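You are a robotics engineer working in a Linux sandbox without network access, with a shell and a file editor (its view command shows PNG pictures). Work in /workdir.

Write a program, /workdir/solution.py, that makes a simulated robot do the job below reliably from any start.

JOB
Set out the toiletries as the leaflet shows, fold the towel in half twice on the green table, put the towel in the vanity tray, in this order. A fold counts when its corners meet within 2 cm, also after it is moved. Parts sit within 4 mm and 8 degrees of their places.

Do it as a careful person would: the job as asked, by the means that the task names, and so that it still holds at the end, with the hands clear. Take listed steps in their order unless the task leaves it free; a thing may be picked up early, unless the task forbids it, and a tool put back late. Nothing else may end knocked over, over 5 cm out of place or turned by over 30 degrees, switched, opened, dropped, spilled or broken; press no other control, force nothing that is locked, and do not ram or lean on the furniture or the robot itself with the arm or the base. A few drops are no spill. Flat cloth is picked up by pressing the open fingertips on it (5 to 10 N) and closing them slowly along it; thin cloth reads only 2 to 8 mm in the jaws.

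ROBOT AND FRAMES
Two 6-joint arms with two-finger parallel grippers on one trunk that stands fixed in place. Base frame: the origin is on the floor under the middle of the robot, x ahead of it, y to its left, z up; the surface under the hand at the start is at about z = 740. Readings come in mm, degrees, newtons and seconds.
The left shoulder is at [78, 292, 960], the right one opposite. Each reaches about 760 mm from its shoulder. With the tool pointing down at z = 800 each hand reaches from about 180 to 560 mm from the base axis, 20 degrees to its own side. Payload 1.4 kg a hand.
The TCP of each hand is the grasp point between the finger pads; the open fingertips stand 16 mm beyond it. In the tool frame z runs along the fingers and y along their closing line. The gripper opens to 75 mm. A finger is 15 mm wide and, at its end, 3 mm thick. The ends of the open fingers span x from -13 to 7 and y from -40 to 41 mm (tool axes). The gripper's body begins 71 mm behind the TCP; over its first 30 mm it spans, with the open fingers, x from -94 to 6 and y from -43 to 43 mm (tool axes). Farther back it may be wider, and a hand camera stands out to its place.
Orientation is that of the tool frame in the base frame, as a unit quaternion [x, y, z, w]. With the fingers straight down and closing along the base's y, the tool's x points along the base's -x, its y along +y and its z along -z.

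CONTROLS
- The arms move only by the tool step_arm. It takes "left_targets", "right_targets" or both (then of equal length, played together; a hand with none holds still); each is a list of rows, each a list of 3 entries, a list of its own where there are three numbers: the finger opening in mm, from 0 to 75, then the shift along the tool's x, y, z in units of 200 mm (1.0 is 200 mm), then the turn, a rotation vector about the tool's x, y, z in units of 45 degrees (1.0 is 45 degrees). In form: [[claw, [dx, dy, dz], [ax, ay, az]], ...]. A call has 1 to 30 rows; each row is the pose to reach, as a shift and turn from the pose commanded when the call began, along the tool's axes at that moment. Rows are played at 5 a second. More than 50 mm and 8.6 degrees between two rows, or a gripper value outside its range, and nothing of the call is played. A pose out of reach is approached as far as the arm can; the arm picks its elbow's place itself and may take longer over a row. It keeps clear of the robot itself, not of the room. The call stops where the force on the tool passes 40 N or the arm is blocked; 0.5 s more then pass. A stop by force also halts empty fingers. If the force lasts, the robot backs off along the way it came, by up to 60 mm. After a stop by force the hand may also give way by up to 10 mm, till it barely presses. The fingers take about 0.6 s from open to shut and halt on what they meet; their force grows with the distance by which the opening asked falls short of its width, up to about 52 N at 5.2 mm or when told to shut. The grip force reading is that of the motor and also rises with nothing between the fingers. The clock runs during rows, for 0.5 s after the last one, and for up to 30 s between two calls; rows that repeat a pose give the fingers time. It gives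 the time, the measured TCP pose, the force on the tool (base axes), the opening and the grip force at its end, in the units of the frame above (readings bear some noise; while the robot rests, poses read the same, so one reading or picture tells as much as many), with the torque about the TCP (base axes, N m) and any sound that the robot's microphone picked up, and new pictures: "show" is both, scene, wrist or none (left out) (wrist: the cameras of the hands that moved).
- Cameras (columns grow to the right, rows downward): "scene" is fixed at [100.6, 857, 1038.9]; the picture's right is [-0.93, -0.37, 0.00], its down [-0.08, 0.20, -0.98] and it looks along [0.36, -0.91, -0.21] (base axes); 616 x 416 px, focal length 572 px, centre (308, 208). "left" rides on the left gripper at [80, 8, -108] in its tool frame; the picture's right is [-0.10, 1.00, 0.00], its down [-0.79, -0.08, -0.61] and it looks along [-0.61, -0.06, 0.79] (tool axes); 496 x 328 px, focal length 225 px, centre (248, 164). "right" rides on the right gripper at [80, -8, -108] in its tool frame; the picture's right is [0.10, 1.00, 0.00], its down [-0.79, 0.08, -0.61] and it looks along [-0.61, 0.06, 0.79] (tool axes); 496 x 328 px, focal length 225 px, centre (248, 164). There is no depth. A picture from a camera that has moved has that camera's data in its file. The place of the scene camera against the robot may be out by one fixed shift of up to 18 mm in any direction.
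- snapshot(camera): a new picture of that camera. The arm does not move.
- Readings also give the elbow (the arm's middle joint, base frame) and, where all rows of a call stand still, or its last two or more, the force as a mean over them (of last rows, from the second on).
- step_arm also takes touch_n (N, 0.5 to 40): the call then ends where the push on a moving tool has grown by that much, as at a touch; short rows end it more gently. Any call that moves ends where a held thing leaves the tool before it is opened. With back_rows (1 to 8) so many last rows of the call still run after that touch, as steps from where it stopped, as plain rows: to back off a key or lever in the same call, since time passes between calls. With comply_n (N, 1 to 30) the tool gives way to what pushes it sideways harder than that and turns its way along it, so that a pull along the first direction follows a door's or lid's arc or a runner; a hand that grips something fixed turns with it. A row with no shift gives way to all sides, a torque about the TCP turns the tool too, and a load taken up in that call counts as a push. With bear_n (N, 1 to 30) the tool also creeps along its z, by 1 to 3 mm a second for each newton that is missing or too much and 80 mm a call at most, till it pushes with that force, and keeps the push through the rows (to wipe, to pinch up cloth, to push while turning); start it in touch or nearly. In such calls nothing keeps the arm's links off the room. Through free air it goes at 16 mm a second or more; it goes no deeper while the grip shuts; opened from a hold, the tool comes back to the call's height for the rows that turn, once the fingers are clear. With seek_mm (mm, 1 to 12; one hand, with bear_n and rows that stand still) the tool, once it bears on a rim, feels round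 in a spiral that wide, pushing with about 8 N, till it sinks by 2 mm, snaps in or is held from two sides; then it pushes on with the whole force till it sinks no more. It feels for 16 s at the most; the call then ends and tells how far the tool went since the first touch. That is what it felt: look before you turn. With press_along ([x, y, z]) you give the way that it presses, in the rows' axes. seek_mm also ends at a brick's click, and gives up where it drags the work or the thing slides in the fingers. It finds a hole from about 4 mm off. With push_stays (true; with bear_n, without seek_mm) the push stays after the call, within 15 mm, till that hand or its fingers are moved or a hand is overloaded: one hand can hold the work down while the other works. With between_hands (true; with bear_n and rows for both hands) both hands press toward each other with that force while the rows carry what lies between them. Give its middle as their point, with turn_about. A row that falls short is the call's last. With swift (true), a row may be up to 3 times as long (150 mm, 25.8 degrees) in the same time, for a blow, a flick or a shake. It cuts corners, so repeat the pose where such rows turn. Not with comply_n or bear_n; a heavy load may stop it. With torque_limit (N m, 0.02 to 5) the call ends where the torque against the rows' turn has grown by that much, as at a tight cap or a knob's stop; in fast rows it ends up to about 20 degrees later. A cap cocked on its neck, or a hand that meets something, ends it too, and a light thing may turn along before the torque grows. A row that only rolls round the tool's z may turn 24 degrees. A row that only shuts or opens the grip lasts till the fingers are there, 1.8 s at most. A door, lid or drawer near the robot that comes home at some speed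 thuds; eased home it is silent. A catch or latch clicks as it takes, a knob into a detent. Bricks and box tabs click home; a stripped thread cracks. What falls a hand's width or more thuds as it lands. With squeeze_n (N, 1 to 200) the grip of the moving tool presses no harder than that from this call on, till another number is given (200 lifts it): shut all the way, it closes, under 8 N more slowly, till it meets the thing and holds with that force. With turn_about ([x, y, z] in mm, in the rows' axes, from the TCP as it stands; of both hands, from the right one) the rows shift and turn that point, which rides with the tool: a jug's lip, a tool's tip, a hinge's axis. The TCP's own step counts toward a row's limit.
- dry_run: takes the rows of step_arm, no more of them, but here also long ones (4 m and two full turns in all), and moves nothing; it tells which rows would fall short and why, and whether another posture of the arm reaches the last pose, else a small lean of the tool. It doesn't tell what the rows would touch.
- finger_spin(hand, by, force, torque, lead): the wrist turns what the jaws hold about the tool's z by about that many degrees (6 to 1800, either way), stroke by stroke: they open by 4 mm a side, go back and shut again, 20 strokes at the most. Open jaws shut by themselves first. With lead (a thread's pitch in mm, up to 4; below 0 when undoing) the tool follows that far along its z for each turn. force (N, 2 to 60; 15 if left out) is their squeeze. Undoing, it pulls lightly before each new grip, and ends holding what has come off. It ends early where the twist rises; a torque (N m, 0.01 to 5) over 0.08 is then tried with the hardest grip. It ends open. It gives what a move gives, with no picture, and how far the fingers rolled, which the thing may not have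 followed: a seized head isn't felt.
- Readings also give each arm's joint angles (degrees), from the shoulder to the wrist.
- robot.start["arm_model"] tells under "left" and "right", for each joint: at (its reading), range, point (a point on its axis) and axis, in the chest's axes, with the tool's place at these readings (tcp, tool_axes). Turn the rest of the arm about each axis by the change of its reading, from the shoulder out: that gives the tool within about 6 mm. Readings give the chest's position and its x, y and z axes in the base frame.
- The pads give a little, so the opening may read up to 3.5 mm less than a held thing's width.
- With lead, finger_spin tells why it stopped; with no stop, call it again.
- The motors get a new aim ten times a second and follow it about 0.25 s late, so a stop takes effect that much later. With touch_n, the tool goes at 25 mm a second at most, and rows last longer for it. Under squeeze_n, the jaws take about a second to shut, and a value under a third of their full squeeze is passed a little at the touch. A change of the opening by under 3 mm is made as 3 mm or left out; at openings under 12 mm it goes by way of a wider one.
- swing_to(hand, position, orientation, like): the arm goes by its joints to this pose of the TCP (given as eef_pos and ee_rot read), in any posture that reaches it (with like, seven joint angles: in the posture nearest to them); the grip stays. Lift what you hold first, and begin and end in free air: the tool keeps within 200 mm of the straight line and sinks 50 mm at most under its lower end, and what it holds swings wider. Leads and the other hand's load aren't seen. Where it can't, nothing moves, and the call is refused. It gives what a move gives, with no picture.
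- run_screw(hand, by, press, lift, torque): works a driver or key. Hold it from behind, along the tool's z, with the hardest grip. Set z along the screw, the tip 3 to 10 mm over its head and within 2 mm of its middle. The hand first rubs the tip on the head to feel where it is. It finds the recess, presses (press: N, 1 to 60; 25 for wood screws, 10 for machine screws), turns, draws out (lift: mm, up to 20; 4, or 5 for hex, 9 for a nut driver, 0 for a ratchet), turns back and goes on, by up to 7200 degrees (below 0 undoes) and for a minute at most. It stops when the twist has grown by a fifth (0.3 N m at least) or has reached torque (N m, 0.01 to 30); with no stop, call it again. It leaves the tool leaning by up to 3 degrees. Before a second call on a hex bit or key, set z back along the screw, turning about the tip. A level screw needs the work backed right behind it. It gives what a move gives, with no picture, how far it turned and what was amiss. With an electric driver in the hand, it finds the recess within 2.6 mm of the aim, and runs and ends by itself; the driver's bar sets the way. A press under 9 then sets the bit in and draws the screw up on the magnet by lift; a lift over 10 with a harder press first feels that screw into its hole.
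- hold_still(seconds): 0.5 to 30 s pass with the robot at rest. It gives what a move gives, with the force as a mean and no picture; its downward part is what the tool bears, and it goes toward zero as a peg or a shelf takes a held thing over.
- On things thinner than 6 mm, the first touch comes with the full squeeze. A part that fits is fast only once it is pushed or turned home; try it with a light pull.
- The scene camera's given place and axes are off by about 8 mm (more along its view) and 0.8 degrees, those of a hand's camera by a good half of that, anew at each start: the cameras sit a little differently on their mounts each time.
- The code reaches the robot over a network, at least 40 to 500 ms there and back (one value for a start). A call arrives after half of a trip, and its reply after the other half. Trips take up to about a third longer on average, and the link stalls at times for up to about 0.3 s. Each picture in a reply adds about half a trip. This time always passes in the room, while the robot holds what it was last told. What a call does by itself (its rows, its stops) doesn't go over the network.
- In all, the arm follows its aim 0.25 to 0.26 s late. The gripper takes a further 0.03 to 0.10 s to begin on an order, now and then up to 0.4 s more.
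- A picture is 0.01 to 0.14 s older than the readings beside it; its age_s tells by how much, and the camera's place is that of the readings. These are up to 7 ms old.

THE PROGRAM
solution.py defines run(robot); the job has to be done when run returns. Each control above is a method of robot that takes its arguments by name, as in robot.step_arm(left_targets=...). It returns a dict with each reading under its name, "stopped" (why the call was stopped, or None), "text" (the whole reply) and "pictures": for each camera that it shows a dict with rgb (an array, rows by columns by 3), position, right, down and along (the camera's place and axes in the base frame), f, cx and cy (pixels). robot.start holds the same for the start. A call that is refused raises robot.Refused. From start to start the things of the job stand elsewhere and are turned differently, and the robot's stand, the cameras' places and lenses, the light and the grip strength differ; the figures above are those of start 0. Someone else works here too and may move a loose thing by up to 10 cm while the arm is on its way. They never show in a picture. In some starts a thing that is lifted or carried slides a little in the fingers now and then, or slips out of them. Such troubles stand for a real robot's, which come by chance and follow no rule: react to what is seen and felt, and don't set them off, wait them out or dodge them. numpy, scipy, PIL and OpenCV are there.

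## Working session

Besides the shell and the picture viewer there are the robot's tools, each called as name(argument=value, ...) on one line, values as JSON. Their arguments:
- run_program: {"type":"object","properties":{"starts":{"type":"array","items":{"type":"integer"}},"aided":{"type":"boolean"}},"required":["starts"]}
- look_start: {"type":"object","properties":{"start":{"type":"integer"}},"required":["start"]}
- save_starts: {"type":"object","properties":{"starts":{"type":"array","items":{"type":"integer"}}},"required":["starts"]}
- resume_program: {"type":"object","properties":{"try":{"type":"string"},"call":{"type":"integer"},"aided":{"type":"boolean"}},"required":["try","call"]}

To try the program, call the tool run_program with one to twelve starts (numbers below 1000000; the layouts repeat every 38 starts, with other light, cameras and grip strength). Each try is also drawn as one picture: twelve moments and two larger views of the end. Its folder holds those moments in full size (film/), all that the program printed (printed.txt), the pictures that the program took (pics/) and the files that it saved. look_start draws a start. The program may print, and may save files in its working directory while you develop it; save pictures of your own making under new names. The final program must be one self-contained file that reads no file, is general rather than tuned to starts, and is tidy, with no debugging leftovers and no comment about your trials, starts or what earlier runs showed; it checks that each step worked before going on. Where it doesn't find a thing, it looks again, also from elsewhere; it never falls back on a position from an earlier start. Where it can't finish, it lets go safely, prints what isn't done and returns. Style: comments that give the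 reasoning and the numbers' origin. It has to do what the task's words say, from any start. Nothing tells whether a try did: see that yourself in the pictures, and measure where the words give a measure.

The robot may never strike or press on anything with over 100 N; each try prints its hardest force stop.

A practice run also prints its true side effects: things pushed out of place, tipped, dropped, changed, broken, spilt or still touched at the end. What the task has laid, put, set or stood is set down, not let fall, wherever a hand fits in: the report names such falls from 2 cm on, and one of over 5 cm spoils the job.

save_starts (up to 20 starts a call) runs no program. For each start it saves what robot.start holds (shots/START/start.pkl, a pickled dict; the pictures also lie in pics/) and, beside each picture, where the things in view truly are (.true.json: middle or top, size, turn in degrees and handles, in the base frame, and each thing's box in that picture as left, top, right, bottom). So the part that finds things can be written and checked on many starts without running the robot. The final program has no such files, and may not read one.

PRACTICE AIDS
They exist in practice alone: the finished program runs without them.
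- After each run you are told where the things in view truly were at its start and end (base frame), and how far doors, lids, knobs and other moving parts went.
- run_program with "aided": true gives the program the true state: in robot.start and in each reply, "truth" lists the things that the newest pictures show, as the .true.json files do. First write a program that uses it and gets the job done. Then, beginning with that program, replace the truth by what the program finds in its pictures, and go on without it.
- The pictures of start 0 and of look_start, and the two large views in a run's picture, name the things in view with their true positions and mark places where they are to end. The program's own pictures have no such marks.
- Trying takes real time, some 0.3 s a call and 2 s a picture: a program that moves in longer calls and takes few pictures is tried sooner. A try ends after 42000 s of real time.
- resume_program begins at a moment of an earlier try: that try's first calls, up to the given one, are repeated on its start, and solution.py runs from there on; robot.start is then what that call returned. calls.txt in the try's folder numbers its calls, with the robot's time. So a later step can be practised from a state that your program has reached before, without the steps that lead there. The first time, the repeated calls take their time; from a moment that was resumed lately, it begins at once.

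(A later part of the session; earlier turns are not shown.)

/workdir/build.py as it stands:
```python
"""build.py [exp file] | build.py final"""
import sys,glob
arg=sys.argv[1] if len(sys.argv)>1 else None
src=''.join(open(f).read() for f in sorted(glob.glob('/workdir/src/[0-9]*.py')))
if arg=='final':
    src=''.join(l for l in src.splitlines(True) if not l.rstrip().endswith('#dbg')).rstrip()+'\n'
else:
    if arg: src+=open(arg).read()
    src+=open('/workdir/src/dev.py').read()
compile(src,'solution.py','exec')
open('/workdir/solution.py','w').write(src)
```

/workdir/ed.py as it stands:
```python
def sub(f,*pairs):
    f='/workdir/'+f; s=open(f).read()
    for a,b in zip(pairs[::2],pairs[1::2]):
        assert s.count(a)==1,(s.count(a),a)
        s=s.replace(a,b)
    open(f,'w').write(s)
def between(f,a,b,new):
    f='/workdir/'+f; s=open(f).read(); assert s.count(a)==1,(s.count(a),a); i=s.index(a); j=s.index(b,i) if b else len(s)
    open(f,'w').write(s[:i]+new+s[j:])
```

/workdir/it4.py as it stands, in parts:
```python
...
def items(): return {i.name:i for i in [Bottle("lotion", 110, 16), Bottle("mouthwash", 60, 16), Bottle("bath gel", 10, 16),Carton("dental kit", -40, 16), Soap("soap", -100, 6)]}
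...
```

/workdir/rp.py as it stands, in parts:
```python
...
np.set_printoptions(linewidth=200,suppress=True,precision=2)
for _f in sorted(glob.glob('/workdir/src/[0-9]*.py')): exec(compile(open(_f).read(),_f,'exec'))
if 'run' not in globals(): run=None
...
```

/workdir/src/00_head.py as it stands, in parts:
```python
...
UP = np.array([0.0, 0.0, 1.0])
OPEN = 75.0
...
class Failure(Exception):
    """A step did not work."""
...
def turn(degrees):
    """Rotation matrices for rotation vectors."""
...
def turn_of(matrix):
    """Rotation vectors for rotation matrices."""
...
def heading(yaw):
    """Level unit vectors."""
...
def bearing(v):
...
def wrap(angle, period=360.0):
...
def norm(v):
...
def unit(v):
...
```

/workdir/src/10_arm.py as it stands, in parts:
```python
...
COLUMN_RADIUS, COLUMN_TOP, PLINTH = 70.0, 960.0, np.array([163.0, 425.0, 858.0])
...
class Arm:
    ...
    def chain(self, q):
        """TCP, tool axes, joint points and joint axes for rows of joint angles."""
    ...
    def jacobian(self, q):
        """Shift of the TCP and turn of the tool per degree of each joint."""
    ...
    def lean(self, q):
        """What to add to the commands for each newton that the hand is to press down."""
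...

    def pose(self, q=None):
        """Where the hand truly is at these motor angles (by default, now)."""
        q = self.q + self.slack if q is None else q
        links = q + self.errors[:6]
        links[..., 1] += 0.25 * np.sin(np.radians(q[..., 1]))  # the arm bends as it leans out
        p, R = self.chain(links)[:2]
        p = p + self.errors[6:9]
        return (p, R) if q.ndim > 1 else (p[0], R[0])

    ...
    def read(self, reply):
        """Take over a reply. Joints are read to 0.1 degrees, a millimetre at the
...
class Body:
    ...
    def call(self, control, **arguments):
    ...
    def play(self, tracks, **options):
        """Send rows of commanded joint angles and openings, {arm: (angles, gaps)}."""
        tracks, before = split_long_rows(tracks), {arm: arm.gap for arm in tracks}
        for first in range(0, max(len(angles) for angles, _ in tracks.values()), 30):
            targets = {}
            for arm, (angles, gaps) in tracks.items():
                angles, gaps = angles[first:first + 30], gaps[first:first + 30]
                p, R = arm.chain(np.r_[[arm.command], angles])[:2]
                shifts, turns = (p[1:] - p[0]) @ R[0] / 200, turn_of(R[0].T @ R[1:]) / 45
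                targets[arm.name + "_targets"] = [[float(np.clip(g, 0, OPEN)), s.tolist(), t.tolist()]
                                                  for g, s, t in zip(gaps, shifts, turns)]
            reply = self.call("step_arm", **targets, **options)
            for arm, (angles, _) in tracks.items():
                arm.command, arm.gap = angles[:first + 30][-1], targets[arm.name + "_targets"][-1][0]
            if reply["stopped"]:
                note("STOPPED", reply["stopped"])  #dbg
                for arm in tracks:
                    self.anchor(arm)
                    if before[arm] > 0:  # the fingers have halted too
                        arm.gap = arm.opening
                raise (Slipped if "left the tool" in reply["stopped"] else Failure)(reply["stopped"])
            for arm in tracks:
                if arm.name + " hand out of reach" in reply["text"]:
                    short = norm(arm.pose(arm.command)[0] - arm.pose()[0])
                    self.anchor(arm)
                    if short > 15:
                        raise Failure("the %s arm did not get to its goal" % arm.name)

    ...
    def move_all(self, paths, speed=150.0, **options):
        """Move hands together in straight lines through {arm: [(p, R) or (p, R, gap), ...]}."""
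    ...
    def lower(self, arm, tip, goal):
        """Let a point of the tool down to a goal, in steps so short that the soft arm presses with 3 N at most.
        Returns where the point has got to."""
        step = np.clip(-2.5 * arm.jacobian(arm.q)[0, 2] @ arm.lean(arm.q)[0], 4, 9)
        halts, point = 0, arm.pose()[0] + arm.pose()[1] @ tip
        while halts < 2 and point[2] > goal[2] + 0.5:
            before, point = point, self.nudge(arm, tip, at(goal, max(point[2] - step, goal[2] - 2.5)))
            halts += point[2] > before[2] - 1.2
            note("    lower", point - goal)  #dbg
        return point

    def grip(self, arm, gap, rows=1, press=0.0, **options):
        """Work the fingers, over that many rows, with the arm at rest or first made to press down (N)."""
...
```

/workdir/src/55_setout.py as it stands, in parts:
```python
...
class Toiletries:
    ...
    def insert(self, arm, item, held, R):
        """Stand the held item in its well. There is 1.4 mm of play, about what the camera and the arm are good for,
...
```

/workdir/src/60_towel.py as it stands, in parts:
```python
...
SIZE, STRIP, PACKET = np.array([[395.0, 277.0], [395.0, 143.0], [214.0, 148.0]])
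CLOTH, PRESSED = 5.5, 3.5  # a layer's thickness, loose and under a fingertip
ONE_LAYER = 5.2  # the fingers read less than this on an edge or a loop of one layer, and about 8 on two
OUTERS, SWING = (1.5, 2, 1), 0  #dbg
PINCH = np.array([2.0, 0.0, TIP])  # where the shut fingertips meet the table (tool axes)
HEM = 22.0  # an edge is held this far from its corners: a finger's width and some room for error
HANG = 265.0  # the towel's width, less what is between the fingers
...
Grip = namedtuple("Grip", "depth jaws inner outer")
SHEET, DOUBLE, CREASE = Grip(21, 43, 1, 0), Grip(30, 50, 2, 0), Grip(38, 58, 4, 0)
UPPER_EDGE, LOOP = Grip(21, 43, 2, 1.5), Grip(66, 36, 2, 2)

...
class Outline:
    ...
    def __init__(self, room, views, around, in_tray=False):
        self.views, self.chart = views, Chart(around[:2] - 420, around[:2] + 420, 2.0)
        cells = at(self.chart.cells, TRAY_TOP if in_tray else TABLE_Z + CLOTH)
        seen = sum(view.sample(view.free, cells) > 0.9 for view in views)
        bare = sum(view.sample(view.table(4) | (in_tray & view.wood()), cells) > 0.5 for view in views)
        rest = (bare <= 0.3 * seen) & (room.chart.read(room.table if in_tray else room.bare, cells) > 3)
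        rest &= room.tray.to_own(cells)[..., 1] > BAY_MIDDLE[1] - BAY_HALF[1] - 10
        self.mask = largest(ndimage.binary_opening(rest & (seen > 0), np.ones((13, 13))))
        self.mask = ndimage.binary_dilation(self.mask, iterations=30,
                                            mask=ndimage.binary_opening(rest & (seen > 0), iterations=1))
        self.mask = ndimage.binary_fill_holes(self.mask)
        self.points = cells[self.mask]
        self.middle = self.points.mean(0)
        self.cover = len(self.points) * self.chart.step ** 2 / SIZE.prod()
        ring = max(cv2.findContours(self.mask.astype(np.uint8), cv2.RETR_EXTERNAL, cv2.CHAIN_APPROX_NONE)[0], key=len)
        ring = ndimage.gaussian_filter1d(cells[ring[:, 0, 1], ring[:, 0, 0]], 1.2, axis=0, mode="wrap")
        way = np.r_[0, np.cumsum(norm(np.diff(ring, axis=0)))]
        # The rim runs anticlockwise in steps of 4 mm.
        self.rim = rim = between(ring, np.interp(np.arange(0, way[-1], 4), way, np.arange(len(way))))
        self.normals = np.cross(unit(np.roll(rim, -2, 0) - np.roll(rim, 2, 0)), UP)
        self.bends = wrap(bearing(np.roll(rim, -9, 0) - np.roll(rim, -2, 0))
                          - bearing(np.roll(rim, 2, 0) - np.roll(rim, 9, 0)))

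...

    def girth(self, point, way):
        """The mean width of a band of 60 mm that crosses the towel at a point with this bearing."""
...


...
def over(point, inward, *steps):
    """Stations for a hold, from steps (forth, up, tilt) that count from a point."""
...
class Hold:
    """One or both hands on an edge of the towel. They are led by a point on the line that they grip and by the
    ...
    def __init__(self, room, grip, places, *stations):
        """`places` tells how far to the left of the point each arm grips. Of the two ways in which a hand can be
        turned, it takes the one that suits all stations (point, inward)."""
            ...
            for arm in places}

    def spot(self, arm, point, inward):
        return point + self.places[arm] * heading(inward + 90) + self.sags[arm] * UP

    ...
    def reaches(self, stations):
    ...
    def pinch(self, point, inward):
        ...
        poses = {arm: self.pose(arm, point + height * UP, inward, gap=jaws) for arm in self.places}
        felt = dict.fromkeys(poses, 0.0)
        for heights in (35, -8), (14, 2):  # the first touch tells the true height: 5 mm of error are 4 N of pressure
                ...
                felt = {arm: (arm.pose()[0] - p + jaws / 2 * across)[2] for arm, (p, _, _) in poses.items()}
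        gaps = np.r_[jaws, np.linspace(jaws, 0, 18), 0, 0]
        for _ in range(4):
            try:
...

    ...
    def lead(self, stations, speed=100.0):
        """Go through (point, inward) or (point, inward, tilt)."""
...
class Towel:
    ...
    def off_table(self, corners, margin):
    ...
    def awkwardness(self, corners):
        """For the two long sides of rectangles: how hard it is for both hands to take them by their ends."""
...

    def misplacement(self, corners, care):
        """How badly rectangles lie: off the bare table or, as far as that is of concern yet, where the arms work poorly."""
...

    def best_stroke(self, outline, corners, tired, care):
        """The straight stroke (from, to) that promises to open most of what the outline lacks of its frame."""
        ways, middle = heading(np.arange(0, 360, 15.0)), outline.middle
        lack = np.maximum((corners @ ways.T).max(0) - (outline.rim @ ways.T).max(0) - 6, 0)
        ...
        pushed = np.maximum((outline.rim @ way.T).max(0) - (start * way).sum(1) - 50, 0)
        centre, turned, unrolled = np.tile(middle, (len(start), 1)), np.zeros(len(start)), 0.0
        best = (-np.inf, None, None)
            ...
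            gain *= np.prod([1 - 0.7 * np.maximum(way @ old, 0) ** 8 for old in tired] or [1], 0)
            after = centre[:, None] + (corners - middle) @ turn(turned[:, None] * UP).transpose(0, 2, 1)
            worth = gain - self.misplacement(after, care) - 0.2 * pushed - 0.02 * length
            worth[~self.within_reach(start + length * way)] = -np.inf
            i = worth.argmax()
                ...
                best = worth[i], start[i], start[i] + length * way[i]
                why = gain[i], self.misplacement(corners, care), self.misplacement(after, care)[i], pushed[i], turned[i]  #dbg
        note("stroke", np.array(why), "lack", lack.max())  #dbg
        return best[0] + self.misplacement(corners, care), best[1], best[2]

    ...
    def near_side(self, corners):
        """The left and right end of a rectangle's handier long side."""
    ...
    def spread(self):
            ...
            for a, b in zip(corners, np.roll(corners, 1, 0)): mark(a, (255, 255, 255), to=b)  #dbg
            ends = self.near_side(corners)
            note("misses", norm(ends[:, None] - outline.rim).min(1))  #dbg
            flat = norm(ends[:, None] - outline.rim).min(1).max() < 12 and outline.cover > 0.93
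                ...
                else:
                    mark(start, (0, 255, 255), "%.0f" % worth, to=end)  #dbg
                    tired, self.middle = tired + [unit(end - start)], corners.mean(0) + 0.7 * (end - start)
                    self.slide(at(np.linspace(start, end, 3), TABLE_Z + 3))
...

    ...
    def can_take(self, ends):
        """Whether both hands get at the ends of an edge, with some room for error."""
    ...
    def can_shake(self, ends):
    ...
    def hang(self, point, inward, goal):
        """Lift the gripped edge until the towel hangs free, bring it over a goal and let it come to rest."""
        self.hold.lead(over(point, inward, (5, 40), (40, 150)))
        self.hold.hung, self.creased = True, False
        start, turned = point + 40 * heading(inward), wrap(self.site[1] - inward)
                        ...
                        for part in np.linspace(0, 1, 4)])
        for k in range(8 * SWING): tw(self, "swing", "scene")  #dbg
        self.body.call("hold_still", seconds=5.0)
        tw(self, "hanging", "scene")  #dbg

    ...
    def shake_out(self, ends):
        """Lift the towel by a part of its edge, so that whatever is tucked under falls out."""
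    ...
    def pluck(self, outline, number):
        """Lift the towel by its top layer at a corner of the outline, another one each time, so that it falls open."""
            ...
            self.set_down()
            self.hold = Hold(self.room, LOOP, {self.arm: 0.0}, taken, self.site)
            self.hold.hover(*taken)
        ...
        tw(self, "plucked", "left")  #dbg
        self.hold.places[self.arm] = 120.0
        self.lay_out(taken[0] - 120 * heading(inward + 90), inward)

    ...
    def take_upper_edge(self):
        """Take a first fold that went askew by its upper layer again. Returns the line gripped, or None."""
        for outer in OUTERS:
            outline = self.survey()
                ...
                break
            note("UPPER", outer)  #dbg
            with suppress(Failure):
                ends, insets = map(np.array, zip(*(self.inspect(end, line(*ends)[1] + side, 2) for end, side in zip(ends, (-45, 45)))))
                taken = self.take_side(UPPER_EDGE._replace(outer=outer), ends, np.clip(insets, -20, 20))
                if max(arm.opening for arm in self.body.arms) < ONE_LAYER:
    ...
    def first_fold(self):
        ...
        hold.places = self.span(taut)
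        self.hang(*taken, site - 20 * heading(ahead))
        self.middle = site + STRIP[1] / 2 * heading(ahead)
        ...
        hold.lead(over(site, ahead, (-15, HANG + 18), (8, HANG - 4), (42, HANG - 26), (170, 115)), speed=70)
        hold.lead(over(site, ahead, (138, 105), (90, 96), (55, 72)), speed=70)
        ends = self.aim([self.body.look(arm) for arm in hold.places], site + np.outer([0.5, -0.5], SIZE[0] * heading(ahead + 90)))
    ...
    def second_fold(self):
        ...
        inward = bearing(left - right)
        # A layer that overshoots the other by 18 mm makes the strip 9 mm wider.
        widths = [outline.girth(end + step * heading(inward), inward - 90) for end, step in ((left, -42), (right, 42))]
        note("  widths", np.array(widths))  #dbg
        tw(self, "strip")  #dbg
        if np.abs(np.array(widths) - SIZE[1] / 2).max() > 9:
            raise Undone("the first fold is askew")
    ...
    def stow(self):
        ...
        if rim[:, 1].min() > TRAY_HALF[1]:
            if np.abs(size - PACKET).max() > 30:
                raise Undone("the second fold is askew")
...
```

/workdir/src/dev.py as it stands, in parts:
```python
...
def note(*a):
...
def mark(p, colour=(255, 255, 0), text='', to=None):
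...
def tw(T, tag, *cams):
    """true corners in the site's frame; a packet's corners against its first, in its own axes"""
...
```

```bash
cd /workdir && cp src/60_towel.py exp/towel_v7.txt && cat > /tmp/e.py <<'EOF'
import sys; sys.path.insert(0,'/workdir')
from ed import *
A='src/10_arm.py'; T='src/60_towel.py'
between(A,"        for first in range(0, max(len(angles)","            if reply[\"stopped\"]:",'''        while all(len(gaps) for _, gaps in tracks.values()):
            rows, count = {}, 30
            for arm, (angles, gaps) in tracks.items():
                p, R = arm.chain(np.r_[[arm.command], angles[:count]])[:2]
                shifts, turns = (p[1:] - p[0]) @ R[0] / 200, turn_of(R[0].T @ R[1:]) / 45
                rows[arm] = [[float(np.clip(g, 0, OPEN)), s.tolist(), t.tolist()] for g, s, t in zip(gaps, shifts, turns)]
                # Far from the call's first pose, a small turn is a long step of the rotation vector.
                count = min([len(turns), *np.flatnonzero(norm(np.diff(turns, axis=0)) > 8.4 / 45) + 1])
            reply = self.call("step_arm", **{arm.name + "_targets": rows[arm][:count] for arm in rows}, **options)
            for arm, (angles, gaps) in tracks.items():
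                arm.command, arm.gap = angles[count - 1], rows[arm][count - 1][0]
                tracks[arm] = angles[count:], gaps[count:]
''')
sub(A,'''    def pose(self, q=None):''','''    def give(self):
        """How far the hand yields to each newton from below."""
        return -self.jacobian(self.q)[0, 2] @ self.lean(self.q)[0]

    def pose(self, q=None):''',
"np.clip(-2.5 * arm.jacobian(arm.q)[0, 2] @ arm.lean(arm.q)[0], 4, 9)","np.clip(2.5 * arm.give(), 4, 9)")
sub(T,"OUTERS, SWING = (1.5, 2, 1), 0  #dbg\n","",
"Grip(21, 43, 2, 1.5)","Grip(21, 43, 2, 2)",
"for outer in OUTERS:","for _ in range(3):",
'note("UPPER", outer)','note("UPPER")',
"UPPER_EDGE._replace(outer=outer)","UPPER_EDGE",
'''        for k in range(8 * SWING): tw(self, "swing", "scene")  #dbg
        self.body.call("hold_still", seconds=5.0)
''','''        self.body.call("hold_still", seconds=1.0)
''',
"self.hold.hung, self.creased = True, False","self.hold.hung = True",
'''        self.points = cells[self.mask]
''','''        if not self.mask.any():
            raise Failure("the towel is not in sight")
        self.points = cells[self.mask]
''',
'''    def girth(self, point, way):''','''    def plain_part(self, ends):
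        """The ends of that part of a frame's side which the rim follows, short of anything turned in at a corner."""
        way = unit(ends[0] - ends[1])
        along = (self.rim - ends[1])[norm(np.cross(self.rim - ends[1], way)) < 12] @ way
        along = np.array([along.max(initial=SIZE[0] / 2), along.min(initial=SIZE[0] / 2)])
        return ends[1] + np.outer(along + np.clip(along - [SIZE[0], 0], -15, 15), way)

    def girth(self, point, way):''')
between(T,"        felt = dict.fromkeys(poses, 0.0)","        gaps = np.r_[jaws, np.linspace",'''        opened = {arm: (p - jaws / 2 * across, R) for arm, (p, R, _) in poses.items()}
        # A first touch tells the true height: 5 mm of error would be 4 N of pressure.
        self.body.move_all({arm: [(p + 35 * UP, R), (p - np.clip(3.5 * arm.give(), 4, 8) * UP, R)]
                            for arm, (p, R) in opened.items()}, speed=45)
        felt = {arm: (arm.pose()[0] - p)[2] for arm, (p, _) in opened.items()}
        self.body.move_all({arm: [(p + (felt[arm] + z) * UP, R) for z in (14, 2)] for arm, (p, R) in opened.items()}, speed=60)
''')
between(T,"    def misplacement(self, corners, care):","        ways, middle = heading",'''    def misplacement(self, corners, care, shunned):
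        """How badly rectangles lie: off the bare table or, as far as that is of concern yet, so that no long side
        but a shunned one is handy."""
        awkward = np.where(shunned, np.inf, self.awkwardness(corners)).min(-1)
        return self.off_table(corners, 30) / 2 + 6 * care * (np.sqrt(9 + awkward) - 3)

    def best_stroke(self, outline, corners, tired, *concern):
        """The straight stroke (worth, from, to) that promises to open most of what the outline lacks of its frame,
        and to leave the towel well placed. It tries other directions than the tired ones."""
''')
sub(T,"centre, turned, unrolled = np.tile(middle, (len(start), 1)), np.zeros(len(start)), 0.0","centre, turned, unrolled, risk = np.tile(middle, (len(start), 1)), np.zeros(len(start)), 0.0, 0.0",
'''            after = centre[:, None] + (corners - middle) @ turn(turned[:, None] * UP).transpose(0, 2, 1)
            worth = gain - self.misplacement(after, care) - 0.2 * pushed - 0.02 * length
''','''            after = centre[:, None] + (np.r_[corners, outline.rim[::6]] - middle) @ turn(-turned[:, None] * UP)
            # A part that gets over the table's edge pulls the rest after it, and the forecast worsens with the length.
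            risk = risk + np.maximum(20 + 0.15 * length - self.room.chart.read(self.room.table, after[:, 4:]).min(1), 0)
            worth = gain - self.misplacement(after[:, :4], *concern) - risk - 0.2 * pushed - 0.02 * length
''',
"why = gain[i], self.misplacement(corners, care), self.misplacement(after, care)[i], pushed[i], turned[i]","why = gain[i], self.misplacement(corners, *concern), self.misplacement(after[:, :4], *concern)[i], risk[i], pushed[i], turned[i], length",
"return best[0] + self.misplacement(corners, care), best[1], best[2]","return best[0] + self.misplacement(corners, *concern), best[1], best[2]")
between(T,"            ends = self.near_side(corners)\n            note(\"misses\"","                else:\n                    mark(start",'''            sides = corners.reshape(2, 2, 3)
            plain = np.array([outline.plain_part(ends) for ends in sides])
            # Two hands need 220 mm between them.
            usable = (norm(plain[:, 0] - plain[:, 1]) > 220 + 2 * HEM) & (outline.cover > 0.65)
            if outline.cover > widest + 0.03:
                tired, widest = [], outline.cover
            stalled = len(tired) > 2 and usable.any()
            shunned = stalled & ~usable
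            side = np.where(shunned, np.inf, self.awkwardness(corners)).argmin()
            flat = norm(sides[side][:, None] - outline.rim).min(1).max() < 12 and outline.cover > 0.93
            note("misses", norm(sides[:, :, None] - outline.rim).min(2), "plain", norm(plain[:, 0] - plain[:, 1]), side, "tired", len(tired))  #dbg
            care = 2.0 if stalled else 1.0 if flat else 0.5 ** len(tired)
            worth, start, end = self.best_stroke(outline, corners, tired[-3:], care, shunned)
            if flat and worth < care * (5 + count) and self.can_take(sides[side]):
                note("SPREAD", sides[side])  #dbg
                return sides[side]
            try:
                if stalled and not flat and self.can_shake(plain[side]):
                    widest = 0.0
                    self.shake_out(plain[side])
                elif len(tired) > (11 if stalled else 5) or (self.creased and outline.cover < 0.6):
                    widest, plucks, self.creased = 0.0, plucks + 1, False
                    self.pluck(outline, plucks - 1)
''')
sub(T,"self.hold = Hold(self.room, LOOP, {self.arm: 0.0}, taken, self.site)","self.hold = Hold(self.room, LOOP, {self.arm: 0.0}, taken)",
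'''        self.hold.places[self.arm] = 120.0
''','''        self.hold.places, side = {self.arm: 120.0}, self.hold.turns[self.arm]
        self.hold.choose_turns(self.site)
        inward += side - self.hold.turns[self.arm]  # a loop is the same from both sides
''')
between(T,'''        """`places` tells how far''',"    def spot(self",'''        """`places` tells how far to the left of the point each arm grips."""
        self.room, self.body, self.grip, self.places, self.hung = room, room.body, grip, places, False
        self.tilt = np.degrees(np.arcsin((grip.inner - grip.outer) * PRESSED / grip.jaws))  # both fingertips then bear
        self.sags, self.pitches, self.turns = dict.fromkeys(places, 0.0), {}, {}
        self.choose_turns(*stations)

    def choose_turns(self, *stations):
        """Of the two ways in which a hand can be turned, take the one that suits all stations (point, inward)."""
        for arm in self.places:
            aims = np.array([inward - bearing(self.spot(arm, point, inward) - arm.base) for point, inward in stations])
            self.turns[arm] = min((90, -90), key=lambda side: np.abs(wrap(aims + side)).max())

''')
between(T,"        self.hang(*taken, site - 20 * heading(ahead))","        hold.lead(over(site, ahead, (138, 105)",'''        # The lower edge hangs up to 50 mm off plumb. It is first trailed over the table, so that it cannot tuck under.
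        for back in range(90, 19, -10):
            run_up = over(site, ahead, (-back, HANG + 45), (-back, HANG + 18), (20 - back, HANG - 2 - back / 7))
            behind = run_up[0][0] + np.outer(np.linspace(-0.5, 0.5, 9), taut * heading(ahead + 90))
            if norm(np.maximum(behind - PLINTH, 0)[:, :2]).min() > 50 and hold.reaches(run_up):
                break
        note("  run-up", back)  #dbg
        self.hang(*taken, run_up[0][0])
        self.middle = site + STRIP[1] / 2 * heading(ahead)
        hold.lead(run_up[1:] + over(site, ahead, (45, HANG - 30), (170, 115)), speed=70)
''')
sub(T,'''        # A layer that overshoots the other by 18 mm makes the strip 9 mm wider.
''','''        # A layer that overshoots the other by 14 mm makes the strip 7 mm wider; a tuck makes it narrower.
''',"if np.abs(np.array(widths) - SIZE[1] / 2).max() > 9:","if np.abs(np.array(widths) - 140).max() > 7:",
"if np.abs(size - PACKET).max() > 30:","if np.abs(size - PACKET).max() > 20:")
EOF
python3 /tmp/e.py && python3 build.py && cat rp.py | head -70
```

```text
"""offline helpers: load the sources and replay a logged try"""
import glob,pickle,sys,numpy as np,cv2
from PIL import Image
np.set_printoptions(linewidth=200,suppress=True,precision=2)
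for _f in sorted(glob.glob('/workdir/src/[0-9]*.py')): exec(compile(open(_f).read(),_f,'exec'))
if 'run' not in globals(): run=None
exec(open('/workdir/src/dev.py').read())
NOTES=_NOTES
class End(BaseException): pass
def unpack(r):
    return dict(r,pictures={k:dict(v,rgb=cv2.imdecode(v['rgb'],1)) for k,v in r['pictures'].items()})
def load(d): return pickle.load(open(glob.glob(f'/workdir/runs/{d}/log.pkl')[0],'rb'))
class Replay:
    class Refused(Exception): pass
    def __init__(s,d,stop=None): s.L=load(d); s.i=0; s.start=unpack(s.L[0][2]); s.stop=stop or len(s.L)
    def __getattr__(s,n):
        def f(**k):
            s.i+=1
            if s.i>=min(len(s.L),s.stop+1) or s.L[s.i][0]!=n: raise End(f'{s.i} {n}')
            r=s.L[s.i][2]
            if isinstance(r,str): raise s.Refused(r)
            return unpack(r)
        return f
def sheet(ims,out='v/a.png',cols=4,scale=1):
    ims=[cv2.resize(np.ascontiguousarray(i),None,fx=scale,fy=scale,interpolation=cv2.INTER_CUBIC if scale>1 else cv2.INTER_AREA) for i in ims]
    h=max(i.shape[0] for i in ims);w=max(i.shape[1] for i in ims)
    M=np.zeros((h*-(-len(ims)//cols),w*min(cols,len(ims)),3),np.uint8)
    for k,i in enumerate(ims): M[k//cols*h:k//cols*h+i.shape[0],k%cols*w:k%cols*w+i.shape[1]]=i
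    Image.fromarray(M).save('/workdir/'+out)
def label(im,t):
    im=np.ascontiguousarray(im).copy(); cv2.putText(im,str(t),(4,14),0,0.5,(255,255,0)); return im
def pics(d,lo=0,hi=10**9,cam=None):
    return [label(p['rgb'],f'{i} {c}') for i,(n,k,r) in enumerate(load(d)) if lo<=i<=hi and not isinstance(r,str) for c,p in unpack(r)['pictures'].items() if cam in(None,c)]
def views_of(d,lo=0,hi=10**9,cam=None):
    """{call: View} rebuilt from the state snapshots"""
    snaps,objs=pickle.load(open(f'/workdir/runs/{d}/state.pkl','rb')); out={}
    for i,(n,k,r) in enumerate(load(d)):
        if not lo<=i<=hi or isinstance(r,str) or i not in snaps: continue
        for c,p in unpack(r)['pictures'].items():
            if c=='scene' or cam not in(None,c): continue
            a=Arm.__new__(Arm); a.__dict__.update(snaps[i-1 if i-1 in snaps else i][c=='right']); a.errors=snaps[max(snaps)][c=='right']['errors']; out[i]=View(a,p); out[i].raw=p['rgb']
    return out
def tray_of(d):
    t=Tray(0,0,0); t.__dict__.update(pickle.load(open(f'/workdir/runs/{d}/state.pkl','rb'))[1]['tray'][1]); return t
def truth_at(d,call):
    _T.clear()
    for n,k,r in load(d)[:call+1]:
        if not isinstance(r,str): _keep(dict(r,pictures={}))
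def room_of(d):
    room=Room.__new__(Room); room.__dict__.update(pickle.load(open(f'/workdir/runs/{d}/state.pkl','rb'))[1]['room'][1]); room.tray=tray_of(d); room.chart=Chart([-400, -850], [1300, 1300], 5.0); room.things={}
    snaps=pickle.load(open(f'/workdir/runs/{d}/state.pkl','rb'))[0]
    body=Body.__new__(Body); body.arms=[]
    for s in snaps[max(snaps)]:
        a=Arm.__new__(Arm); a.__dict__.update(s); body.arms.append(a)
    body.left,body.right=body.arms; room.body=body
    return room
def crops(d,lo,hi=10**9,cols=5,scale=1,box=(60,330,150,450)):
    out=[]
    for i,(n,k,r) in enumerate(load(d)):
        if lo<=i<=hi and not isinstance(r,str):
            for c,p in unpack(r)['pictures'].items():
                out.append(label(cv2.resize(p['rgb'][box[0]:box[1],box[2]:box[3]],(260,220)) if c=='scene' else p['rgb'][:220,118:378],f'{i} {c}'))
    sheet(out,cols=cols,scale=scale)
def shots(d,lo=0,hi=10**9,cols=8,scale=0.42,step=1):
    fs=[f for f in sorted(glob.glob(f'/workdir/runs/{d}/shot*.png')) if lo<=int(f[-8:-4])<=hi][::step]
    sheet([cv2.imread(f)[...,::-1] for f in fs],cols=cols,scale=scale); print(len(fs))
```

run_program(starts=[1,3,7,8,9,10,11,12,19,21,34,37], aided=true)

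```text
start 1: the program ran to its end; ended at 1183 s after 625 calls; force stops 0; side effects: none; picture: runs/045_start1/film.png
truly, at the start (base frame, mm): lotion bottle middle [430.0, 69.0, 779.0], turned 90.0 degrees; mouthwash bottle middle [443.0, -75.0, 779.0], turned 164.0 degrees; bath gel bottle middle [449.0, -278.0, 779.0], turned 85.0 degrees; dental kit middle [400.0, -146.0, 785.0], turned -89.0 degrees; wrapped soap middle [544.0, -404.0, 750.0], turned -158.0 degrees; towel middle [536.0, 372.0, 762.0], its own corners [[544.0, 408.0, 743.0], [600.0, 292.0, 743.0], [539.0, 264.0, 770.0], [454.0, 470.0, 743.0]], 30% lying open; green table top [730.0, 170.0, 740.0], turned -90.0 degrees; vanity tray top [620.0, -91.0, 746.0], turned -90.0 degrees; vanity tray middle [620.0, -125.0, 752.0], turned -90.0 degrees
truly, at the end (base frame, mm): lotion bottle middle [731.0, -228.0, 787.0], turned 45.0 degrees; mouthwash bottle middle [680.0, -228.0, 787.0], turned -172.0 degrees; bath gel bottle middle [630.0, -228.0, 787.0], turned 80.0 degrees; dental kit middle [581.0, -228.0, 793.0], turned -90.0 degrees; wrapped soap middle [521.0, -229.0, 768.0], turned -168.0 degrees; towel middle [571.0, -96.0, 760.0], its own corners [[499.0, -6.0, 749.0], [500.0, -12.0, 766.0], [504.0, 2.0, 760.0], [500.0, -8.0, 755.0]], 25% lying open; green table top [730.0, 170.0, 740.0], turned -90.0 degrees; vanity tray top [620.0, -91.0, 746.0], turned -90.0 degrees

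start 3: the program ran to its end; ended at 773 s after 478 calls; force stops 0; side effects: none; picture: runs/045_start3/film.png
truly, at the start (base frame, mm): lotion bottle middle [403.0, 119.0, 779.0], turned -58.0 degrees; mouthwash bottle middle [442.0, -349.0, 779.0], turned -98.0 degrees; bath gel bottle middle [524.0, 89.0, 779.0], turned -15.0 degrees; dental kit middle [383.0, -205.0, 785.0], turned 98.0 degrees; wrapped soap middle [372.0, -386.0, 750.0], turned 74.0 degrees; towel middle [537.0, 314.0, 761.0], its own corners [[525.0, 342.0, 743.0], [629.0, 270.0, 743.0], [586.0, 215.0, 754.0], [420.0, 358.0, 743.0]], 29% lying open; green table top [680.0, 120.0, 740.0], turned -90.0 degrees; vanity tray top [570.0, -141.0, 746.0], turned -90.0 degrees; vanity tray middle [570.0, -175.0, 752.0], turned -90.0 degrees
truly, at the end (base frame, mm): lotion bottle middle [680.0, -278.0, 787.0], turned -105.0 degrees; mouthwash bottle middle [631.0, -278.0, 787.0], turned -88.0 degrees; bath gel bottle middle [580.0, -278.0, 787.0], turned -60.0 degrees; dental kit middle [531.0, -279.0, 793.0], turned 89.0 degrees; wrapped soap middle [471.0, -279.0, 768.0], turned 91.0 degrees; towel middle [525.0, -138.0, 759.0], its own corners [[455.0, -54.0, 749.0], [450.0, -52.0, 768.0], [447.0, -47.0, 763.0], [459.0, -47.0, 758.0]], 26% lying open; green table top [680.0, 120.0, 740.0], turned -90.0 degrees; vanity tray top [570.0, -141.0, 746.0], turned -90.0 degrees; vanity tray middle [570.0, -175.0, 752.0], turned -90.0 degrees

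start 7: the program ran to its end; ended at 828 s after 436 calls; force stops 0; side effects: none; picture: runs/045_start7/film.png
truly, at the start (base frame, mm): lotion bottle middle [452.0, 135.0, 779.0], turned -22.0 degrees; mouthwash bottle middle [364.0, -148.0, 779.0], turned 84.0 degrees; bath gel bottle middle [369.0, -233.0, 779.0], turned 98.0 degrees; dental kit middle [385.0, -371.0, 785.0], turned 83.0 degrees; wrapped soap middle [443.0, 44.0, 750.0], turned -172.0 degrees; towel middle [533.0, 317.0, 760.0], its own corners [[525.0, 355.0, 743.0], [621.0, 281.0, 744.0], [591.0, 218.0, 752.0], [421.0, 371.0, 743.0]], 32% lying open; green table top [680.0, 120.0, 740.0], turned -90.0 degrees; vanity tray top [570.0, -141.0, 746.0], turned -90.0 degrees; vanity tray middle [570.0, -175.0, 752.0], turned -90.0 degrees
truly, at the end (base frame, mm): lotion bottle middle [680.0, -279.0, 787.0], turned -64.0 degrees; mouthwash bottle middle [631.0, -279.0, 787.0], turned 57.0 degrees; bath gel bottle middle [581.0, -279.0, 787.0], turned 90.0 degrees; dental kit middle [531.0, -279.0, 793.0], turned 90.0 degrees; wrapped soap middle [471.0, -279.0, 768.0], turned 140.0 degrees; towel middle [521.0, -141.0, 759.0], its own corners [[449.0, -51.0, 749.0], [448.0, -57.0, 767.0], [456.0, -45.0, 763.0], [451.0, -52.0, 756.0]], 26% lying open; green table top [680.0, 120.0, 740.0], turned -90.0 degrees; vanity tray top [570.0, -141.0, 746.0], turned -90.0 degrees; vanity tray middle [570.0, -175.0, 752.0], turned -90.0 degrees

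start 8: the program ran to its end; ended at 781 s after 483 calls; force stops 0; side effects: none; picture: runs/045_start8/film.png
truly, at the start (base frame, mm): lotion bottle middle [355.0, 163.0, 779.0], turned -175.0 degrees; mouthwash bottle middle [454.0, -271.0, 779.0], turned 134.0 degrees; bath gel bottle middle [281.0, 43.0, 779.0], turned -135.0 degrees; dental kit middle [293.0, 140.0, 785.0], turned -155.0 degrees; wrapped soap middle [267.0, -69.0, 750.0], turned -138.0 degrees; towel middle [401.0, 327.0, 762.0], its own corners [[397.0, 363.0, 743.0], [496.0, 282.0, 743.0], [444.0, 231.0, 761.0], [295.0, 384.0, 743.0]], 29% lying open; green table top [580.0, 220.0, 740.0], turned -90.0 degrees; vanity tray top [470.0, -41.0, 746.0], turned -90.0 degrees; vanity tray middle [470.0, -75.0, 752.0], turned -90.0 degrees
truly, at the end (base frame, mm): lotion bottle middle [580.0, -177.0, 787.0], turned 159.0 degrees; mouthwash bottle middle [531.0, -177.0, 787.0], turned 137.0 degrees; bath gel bottle middle [479.0, -178.0, 787.0], turned 163.0 degrees; dental kit middle [429.0, -178.0, 793.0], turned 91.0 degrees; wrapped soap middle [370.0, -178.0, 768.0], turned 151.0 degrees; towel middle [424.0, -45.0, 760.0], its own corners [[351.0, 44.0, 749.0], [353.0, 36.0, 771.0], [356.0, 50.0, 760.0], [354.0, 43.0, 755.0]], 25% lying open; green table top [580.0, 220.0, 740.0], turned -90.0 degrees; vanity tray top [470.0, -40.0, 746.0], turned -90.0 degrees; vanity tray middle [470.0, -74.0, 752.0], turned -90.0 degrees

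start 9: the program ran to its end; ended at 1818 s after 1142 calls; force stops 0; side effects: none; picture: runs/045_start9/film.png
truly, at the start (base frame, mm): lotion bottle middle [239.0, -109.0, 779.0], turned 94.0 degrees; mouthwash bottle middle [379.0, 67.0, 779.0], turned 176.0 degrees; bath gel bottle middle [258.0, 101.0, 779.0], turned -32.0 degrees; dental kit middle [236.0, -182.0, 785.0], turned 63.0 degrees; wrapped soap middle [343.0, -515.0, 750.0], turned -89.0 degrees; towel middle [398.0, 163.0, 763.0], its own corners [[398.0, 198.0, 743.0], [476.0, 95.0, 743.0], [415.0, 68.0, 784.0], [299.0, 239.0, 743.0]], 28% lying open; green table top [530.0, 70.0, 740.0], turned -90.0 degrees; vanity tray top [420.0, -191.0, 746.0], turned -90.0 degrees; vanity tray middle [420.0, -225.0, 752.0], turned -90.0 degrees; leaflet middle [706.0, -175.0, 873.0], turned -86.0 degrees
truly, at the end (base frame, mm): lotion bottle middle [532.0, -329.0, 787.0], turned 68.0 degrees; mouthwash bottle middle [481.0, -330.0, 787.0], turned 120.0 degrees; bath gel bottle middle [432.0, -329.0, 787.0], turned -94.0 degrees; dental kit middle [381.0, -329.0, 793.0], turned 90.0 degrees; wrapped soap middle [323.0, -330.0, 768.0], turned -57.0 degrees; towel middle [342.0, 261.0, 746.0], its own corners [[329.0, 465.0, 744.0], [228.0, 82.0, 743.0], [230.0, 92.0, 749.0], [331.0, 470.0, 755.0]], 53% lying open; green table top [530.0, 70.0, 740.0], turned -90.0 degrees; vanity tray top [421.0, -192.0, 746.0], turned -90.0 degrees; vanity tray middle [421.0, -226.0, 752.0], turned -90.0 degrees
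Stopped, since the towel could not be handled. Not done: fold the towel twice and put it in the tray.

start 10: the program ran to its end; ended at 1301 s after 668 calls; force stops 0; side effects: none; picture: runs/045_start10/film.png
truly, at the start (base frame, mm): lotion bottle middle [420.0, 73.0, 779.0], turned 79.0 degrees; mouthwash bottle middle [453.0, -490.0, 779.0], turned 81.0 degrees; bath gel bottle middle [371.0, -204.0, 779.0], turned -110.0 degrees; dental kit middle [534.0, -460.0, 785.0], turned -132.0 degrees; wrapped soap middle [370.0, -373.0, 750.0], turned -84.0 degrees; towel middle [490.0, 242.0, 761.0], its own corners [[485.0, 281.0, 743.0], [577.0, 193.0, 743.0], [535.0, 138.0, 770.0], [385.0, 306.0, 743.0]], 31% lying open; green table top [680.0, 70.0, 740.0], turned -90.0 degrees; vanity tray top [570.0, -191.0, 746.0], turned -90.0 degrees; vanity tray middle [570.0, -225.0, 752.0], turned -90.0 degrees
truly, at the end (base frame, mm): lotion bottle middle [681.0, -328.0, 787.0], turned 57.0 degrees; mouthwash bottle middle [631.0, -329.0, 787.0], turned 107.0 degrees; bath gel bottle middle [581.0, -329.0, 787.0], turned -133.0 degrees; dental kit middle [531.0, -329.0, 793.0], turned -90.0 degrees; wrapped soap middle [469.0, -329.0, 768.0], turned -71.0 degrees; towel middle [519.0, -191.0, 759.0], its own corners [[453.0, -109.0, 749.0], [449.0, -99.0, 769.0], [444.0, -96.0, 762.0], [452.0, -102.0, 756.0]], 26% lying open; green table top [680.0, 70.0, 740.0], turned -90.0 degrees; vanity tray top [570.0, -191.0, 746.0], turned -90.0 degrees; vanity tray middle [570.0, -225.0, 752.0], turned -90.0 degrees

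start 11: the program ran to its end; ended at 874 s after 517 calls; force stops 0; side effects: none; picture: runs/045_start11/film.png
truly, at the start (base frame, mm): lotion bottle middle [330.0, -195.0, 779.0], turned 93.0 degrees; mouthwash bottle middle [295.0, -38.0, 779.0], turned -113.0 degrees; bath gel bottle middle [358.0, -44.0, 779.0], turned -7.0 degrees; dental kit middle [335.0, -323.0, 785.0], turned 57.0 degrees; wrapped soap middle [385.0, -432.0, 750.0], turned 158.0 degrees; towel middle [460.0, 178.0, 761.0], its own corners [[469.0, 211.0, 743.0], [531.0, 104.0, 743.0], [464.0, 73.0, 748.0], [368.0, 282.0, 743.0]], 31% lying open; green table top [630.0, 70.0, 740.0], turned -90.0 degrees; vanity tray top [520.0, -191.0, 746.0], turned -90.0 degrees; vanity tray middle [520.0, -225.0, 752.0], turned -90.0 degrees
truly, at the end (base frame, mm): lotion bottle middle [629.0, -328.0, 787.0], turned 46.0 degrees; mouthwash bottle middle [579.0, -329.0, 787.0], turned 174.0 degrees; bath gel bottle middle [529.0, -328.0, 787.0], turned -45.0 degrees; dental kit middle [481.0, -329.0, 793.0], turned 90.0 degrees; wrapped soap middle [421.0, -329.0, 768.0], turned -178.0 degrees; towel middle [474.0, -192.0, 759.0], its own corners [[405.0, -102.0, 749.0], [400.0, -108.0, 767.0], [404.0, -96.0, 762.0], [404.0, -101.0, 755.0]], 27% lying open; green table top [630.0, 70.0, 740.0], turned -90.0 degrees; vanity tray top [520.0, -191.0, 746.0], turned -90.0 degrees; vanity tray middle [520.0, -225.0, 752.0], turned -90.0 degrees

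start 12: the program ran to its end; ended at 1214 s after 740 calls; force stops 0; side effects: none; picture: runs/045_start12/film.png
truly, at the start (base frame, mm): lotion bottle middle [290.0, 30.0, 779.0], turned -125.0 degrees; mouthwash bottle middle [487.0, 19.0, 779.0], turned 154.0 degrees; bath gel bottle middle [298.0, -378.0, 779.0], turned -109.0 degrees; dental kit middle [380.0, -458.0, 785.0], turned -127.0 degrees; wrapped soap middle [368.0, -540.0, 750.0], turned -67.0 degrees; towel middle [415.0, 198.0, 761.0], its own corners [[430.0, 236.0, 743.0], [464.0, 119.0, 744.0], [377.0, 79.0, 743.0], [354.0, 315.0, 743.0]], 31% lying open; green table top [580.0, 20.0, 740.0], turned -90.0 degrees; vanity tray top [470.0, -241.0, 746.0], turned -90.0 degrees; vanity tray middle [470.0, -275.0, 752.0], turned -90.0 degrees
truly, at the end (base frame, mm): lotion bottle middle [581.0, -378.0, 787.0], turned 156.0 degrees; mouthwash bottle middle [530.0, -378.0, 787.0], turned 107.0 degrees; bath gel bottle middle [481.0, -379.0, 787.0], turned -90.0 degrees; dental kit middle [431.0, -378.0, 793.0], turned -90.0 degrees; wrapped soap middle [371.0, -379.0, 768.0], turned -65.0 degrees; towel middle [345.0, 253.0, 746.0], its own corners [[322.0, 458.0, 743.0], [237.0, 73.0, 743.0], [241.0, 81.0, 754.0], [322.0, 460.0, 753.0]], 52% lying open; green table top [580.0, 20.0, 740.0], turned -90.0 degrees; vanity tray top [470.0, -241.0, 746.0], turned -90.0 degrees; vanity tray middle [470.0, -275.0, 752.0], turned -90.0 degrees
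Stopped, since the towel could not be handled. Not done: fold the towel twice and put it in the tray.

start 19: the program ran to its end; ended at 1019 s after 627 calls; force stops 0; side effects: none; picture: runs/045_start19/film.png
truly, at the start (base frame, mm): lotion bottle middle [235.0, 246.0, 779.0], turned -159.0 degrees; mouthwash bottle middle [397.0, 119.0, 779.0], turned -100.0 degrees; bath gel bottle middle [389.0, 295.0, 779.0], turned -135.0 degrees; dental kit middle [433.0, 67.0, 785.0], turned -46.0 degrees; wrapped soap middle [536.0, -25.0, 750.0], turned -45.0 degrees; towel middle [313.0, 524.0, 761.0], its own corners [[291.0, 548.0, 743.0], [411.0, 520.0, 744.0], [382.0, 442.0, 765.0], [192.0, 518.0, 743.0]], 29% lying open; green table top [467.0, 495.0, 740.0], turned -45.0 degrees; vanity tray top [573.0, 233.0, 746.0], turned -45.0 degrees
truly, at the end (base frame, mm): lotion bottle middle [749.0, 214.0, 787.0], turned -153.0 degrees; mouthwash bottle middle [713.0, 178.0, 787.0], turned -67.0 degrees; bath gel bottle middle [678.0, 142.0, 787.0], turned -138.0 degrees; dental kit middle [642.0, 107.0, 793.0], turned -44.0 degrees; wrapped soap middle [601.0, 65.0, 768.0], turned -10.0 degrees; towel middle [546.0, 205.0, 759.0], its own corners [[437.0, 225.0, 749.0], [438.0, 229.0, 773.0], [430.0, 229.0, 767.0], [433.0, 228.0, 760.0]], 25% lying open; green table top [467.0, 495.0, 740.0], turned -45.0 degrees; vanity tray top [574.0, 233.0, 746.0], turned -45.0 degrees; leaflet middle [669.0, 507.0, 873.0], turned -48.0 degrees

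start 21: the program ran to its end; ended at 2506 s after 1420 calls; force stops 0; side effects: none; picture: runs/045_start21/film.png
truly, at the start (base frame, mm): lotion bottle middle [396.0, -180.0, 779.0], turned -53.0 degrees; mouthwash bottle middle [417.0, 122.0, 779.0], turned -24.0 degrees; bath gel bottle middle [454.0, 18.0, 779.0], turned 48.0 degrees; dental kit middle [509.0, -386.0, 785.0], turned -48.0 degrees; wrapped soap middle [368.0, -276.0, 750.0], turned -147.0 degrees; towel middle [524.0, 220.0, 762.0], its own corners [[530.0, 251.0, 743.0], [578.0, 137.0, 744.0], [502.0, 116.0, 774.0], [445.0, 323.0, 743.0]], 28% lying open; green table top [680.0, 120.0, 740.0], turned -90.0 degrees; vanity tray top [570.0, -141.0, 746.0], turned -90.0 degrees; vanity tray middle [570.0, -175.0, 752.0], turned -90.0 degrees
truly, at the end (base frame, mm): lotion bottle middle [680.0, -278.0, 787.0], turned -73.0 degrees; mouthwash bottle middle [631.0, -279.0, 787.0], turned -69.0 degrees; bath gel bottle middle [581.0, -278.0, 787.0], turned 5.0 degrees; dental kit middle [529.0, -278.0, 793.0], turned -90.0 degrees; wrapped soap middle [471.0, -279.0, 768.0], turned -144.0 degrees; towel middle [524.0, -142.0, 759.0], its own corners [[463.0, -50.0, 755.0], [450.0, -44.0, 765.0], [452.0, -57.0, 766.0], [458.0, -53.0, 749.0]], 26% lying open; green table top [680.0, 120.0, 740.0], turned -90.0 degrees; vanity tray top [570.0, -141.0, 746.0], turned -90.0 degrees; vanity tray middle [570.0, -175.0, 752.0], turned -90.0 degrees

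start 34: the program ran to its end; ended at 852 s after 584 calls; force stops 0; side effects: none; picture: runs/045_start34/film.png
truly, at the start (base frame, mm): lotion bottle middle [498.0, 31.0, 779.0], turned -170.0 degrees; mouthwash bottle middle [346.0, 171.0, 779.0], turned -61.0 degrees; bath gel bottle middle [416.0, 131.0, 779.0], turned 146.0 degrees; dental kit middle [448.0, 84.0, 785.0], turned 20.0 degrees; wrapped soap middle [630.0, -22.0, 750.0], turned -7.0 degrees; towel middle [227.0, 544.0, 760.0], its own corners [[207.0, 569.0, 743.0], [317.0, 527.0, 743.0], [287.0, 434.0, 745.0], [108.0, 564.0, 743.0]], 31% lying open; green table top [431.0, 530.0, 740.0], turned -45.0 degrees; vanity tray top [538.0, 268.0, 746.0], turned -45.0 degrees; vanity tray middle [562.0, 244.0, 752.0], turned -45.0 degrees; leaflet middle [693.0, 540.0, 873.0], turned -50.0 degrees
truly, at the end (base frame, mm): lotion bottle middle [714.0, 249.0, 787.0], turned 152.0 degrees; mouthwash bottle middle [679.0, 214.0, 787.0], turned -22.0 degrees; bath gel bottle middle [643.0, 179.0, 787.0], turned -177.0 degrees; dental kit middle [607.0, 143.0, 793.0], turned 137.0 degrees; wrapped soap middle [565.0, 101.0, 768.0], turned 11.0 degrees; towel middle [514.0, 248.0, 759.0], its own corners [[405.0, 272.0, 761.0], [408.0, 272.0, 779.0], [406.0, 278.0, 777.0], [406.0, 273.0, 768.0]], 26% lying open; green table top [431.0, 530.0, 740.0], turned -45.0 degrees; vanity tray top [538.0, 268.0, 746.0], turned -45.0 degrees; vanity tray middle [562.0, 244.0, 752.0], turned -45.0 degrees

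start 37: the program ran to its end; ended at 1473 s after 778 calls; force stops 0; side effects: none; picture: runs/045_start37/film.png
truly, at the start (base frame, mm): lotion bottle middle [378.0, 153.0, 779.0], turned 120.0 degrees; mouthwash bottle middle [480.0, 79.0, 779.0], turned -18.0 degrees; bath gel bottle middle [318.0, -22.0, 779.0], turned 179.0 degrees; dental kit middle [314.0, -119.0, 785.0], turned -113.0 degrees; wrapped soap middle [319.0, -251.0, 750.0], turned -123.0 degrees; towel middle [481.0, 334.0, 761.0], its own corners [[477.0, 370.0, 743.0], [559.0, 271.0, 743.0], [507.0, 224.0, 750.0], [376.0, 407.0, 743.0]], 28% lying open; green table top [630.0, 170.0, 740.0], turned -90.0 degrees; vanity tray top [520.0, -91.0, 746.0], turned -90.0 degrees; vanity tray middle [520.0, -125.0, 752.0], turned -90.0 degrees
truly, at the end (base frame, mm): lotion bottle middle [630.0, -228.0, 787.0], turned 61.0 degrees; mouthwash bottle middle [581.0, -228.0, 787.0], turned -45.0 degrees; bath gel bottle middle [531.0, -229.0, 787.0], turned 124.0 degrees; dental kit middle [480.0, -229.0, 793.0], turned -90.0 degrees; wrapped soap middle [421.0, -229.0, 768.0], turned -160.0 degrees; towel middle [475.0, -88.0, 759.0], its own corners [[407.0, -1.0, 749.0], [405.0, -1.0, 769.0], [402.0, 6.0, 765.0], [407.0, 3.0, 758.0]], 26% lying open; green table top [630.0, 170.0, 740.0], turned -90.0 degrees; vanity tray top [520.0, -91.0, 746.0], turned -90.0 degrees; vanity tray middle [520.0, -125.0, 752.0], turned -90.0 degrees
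```

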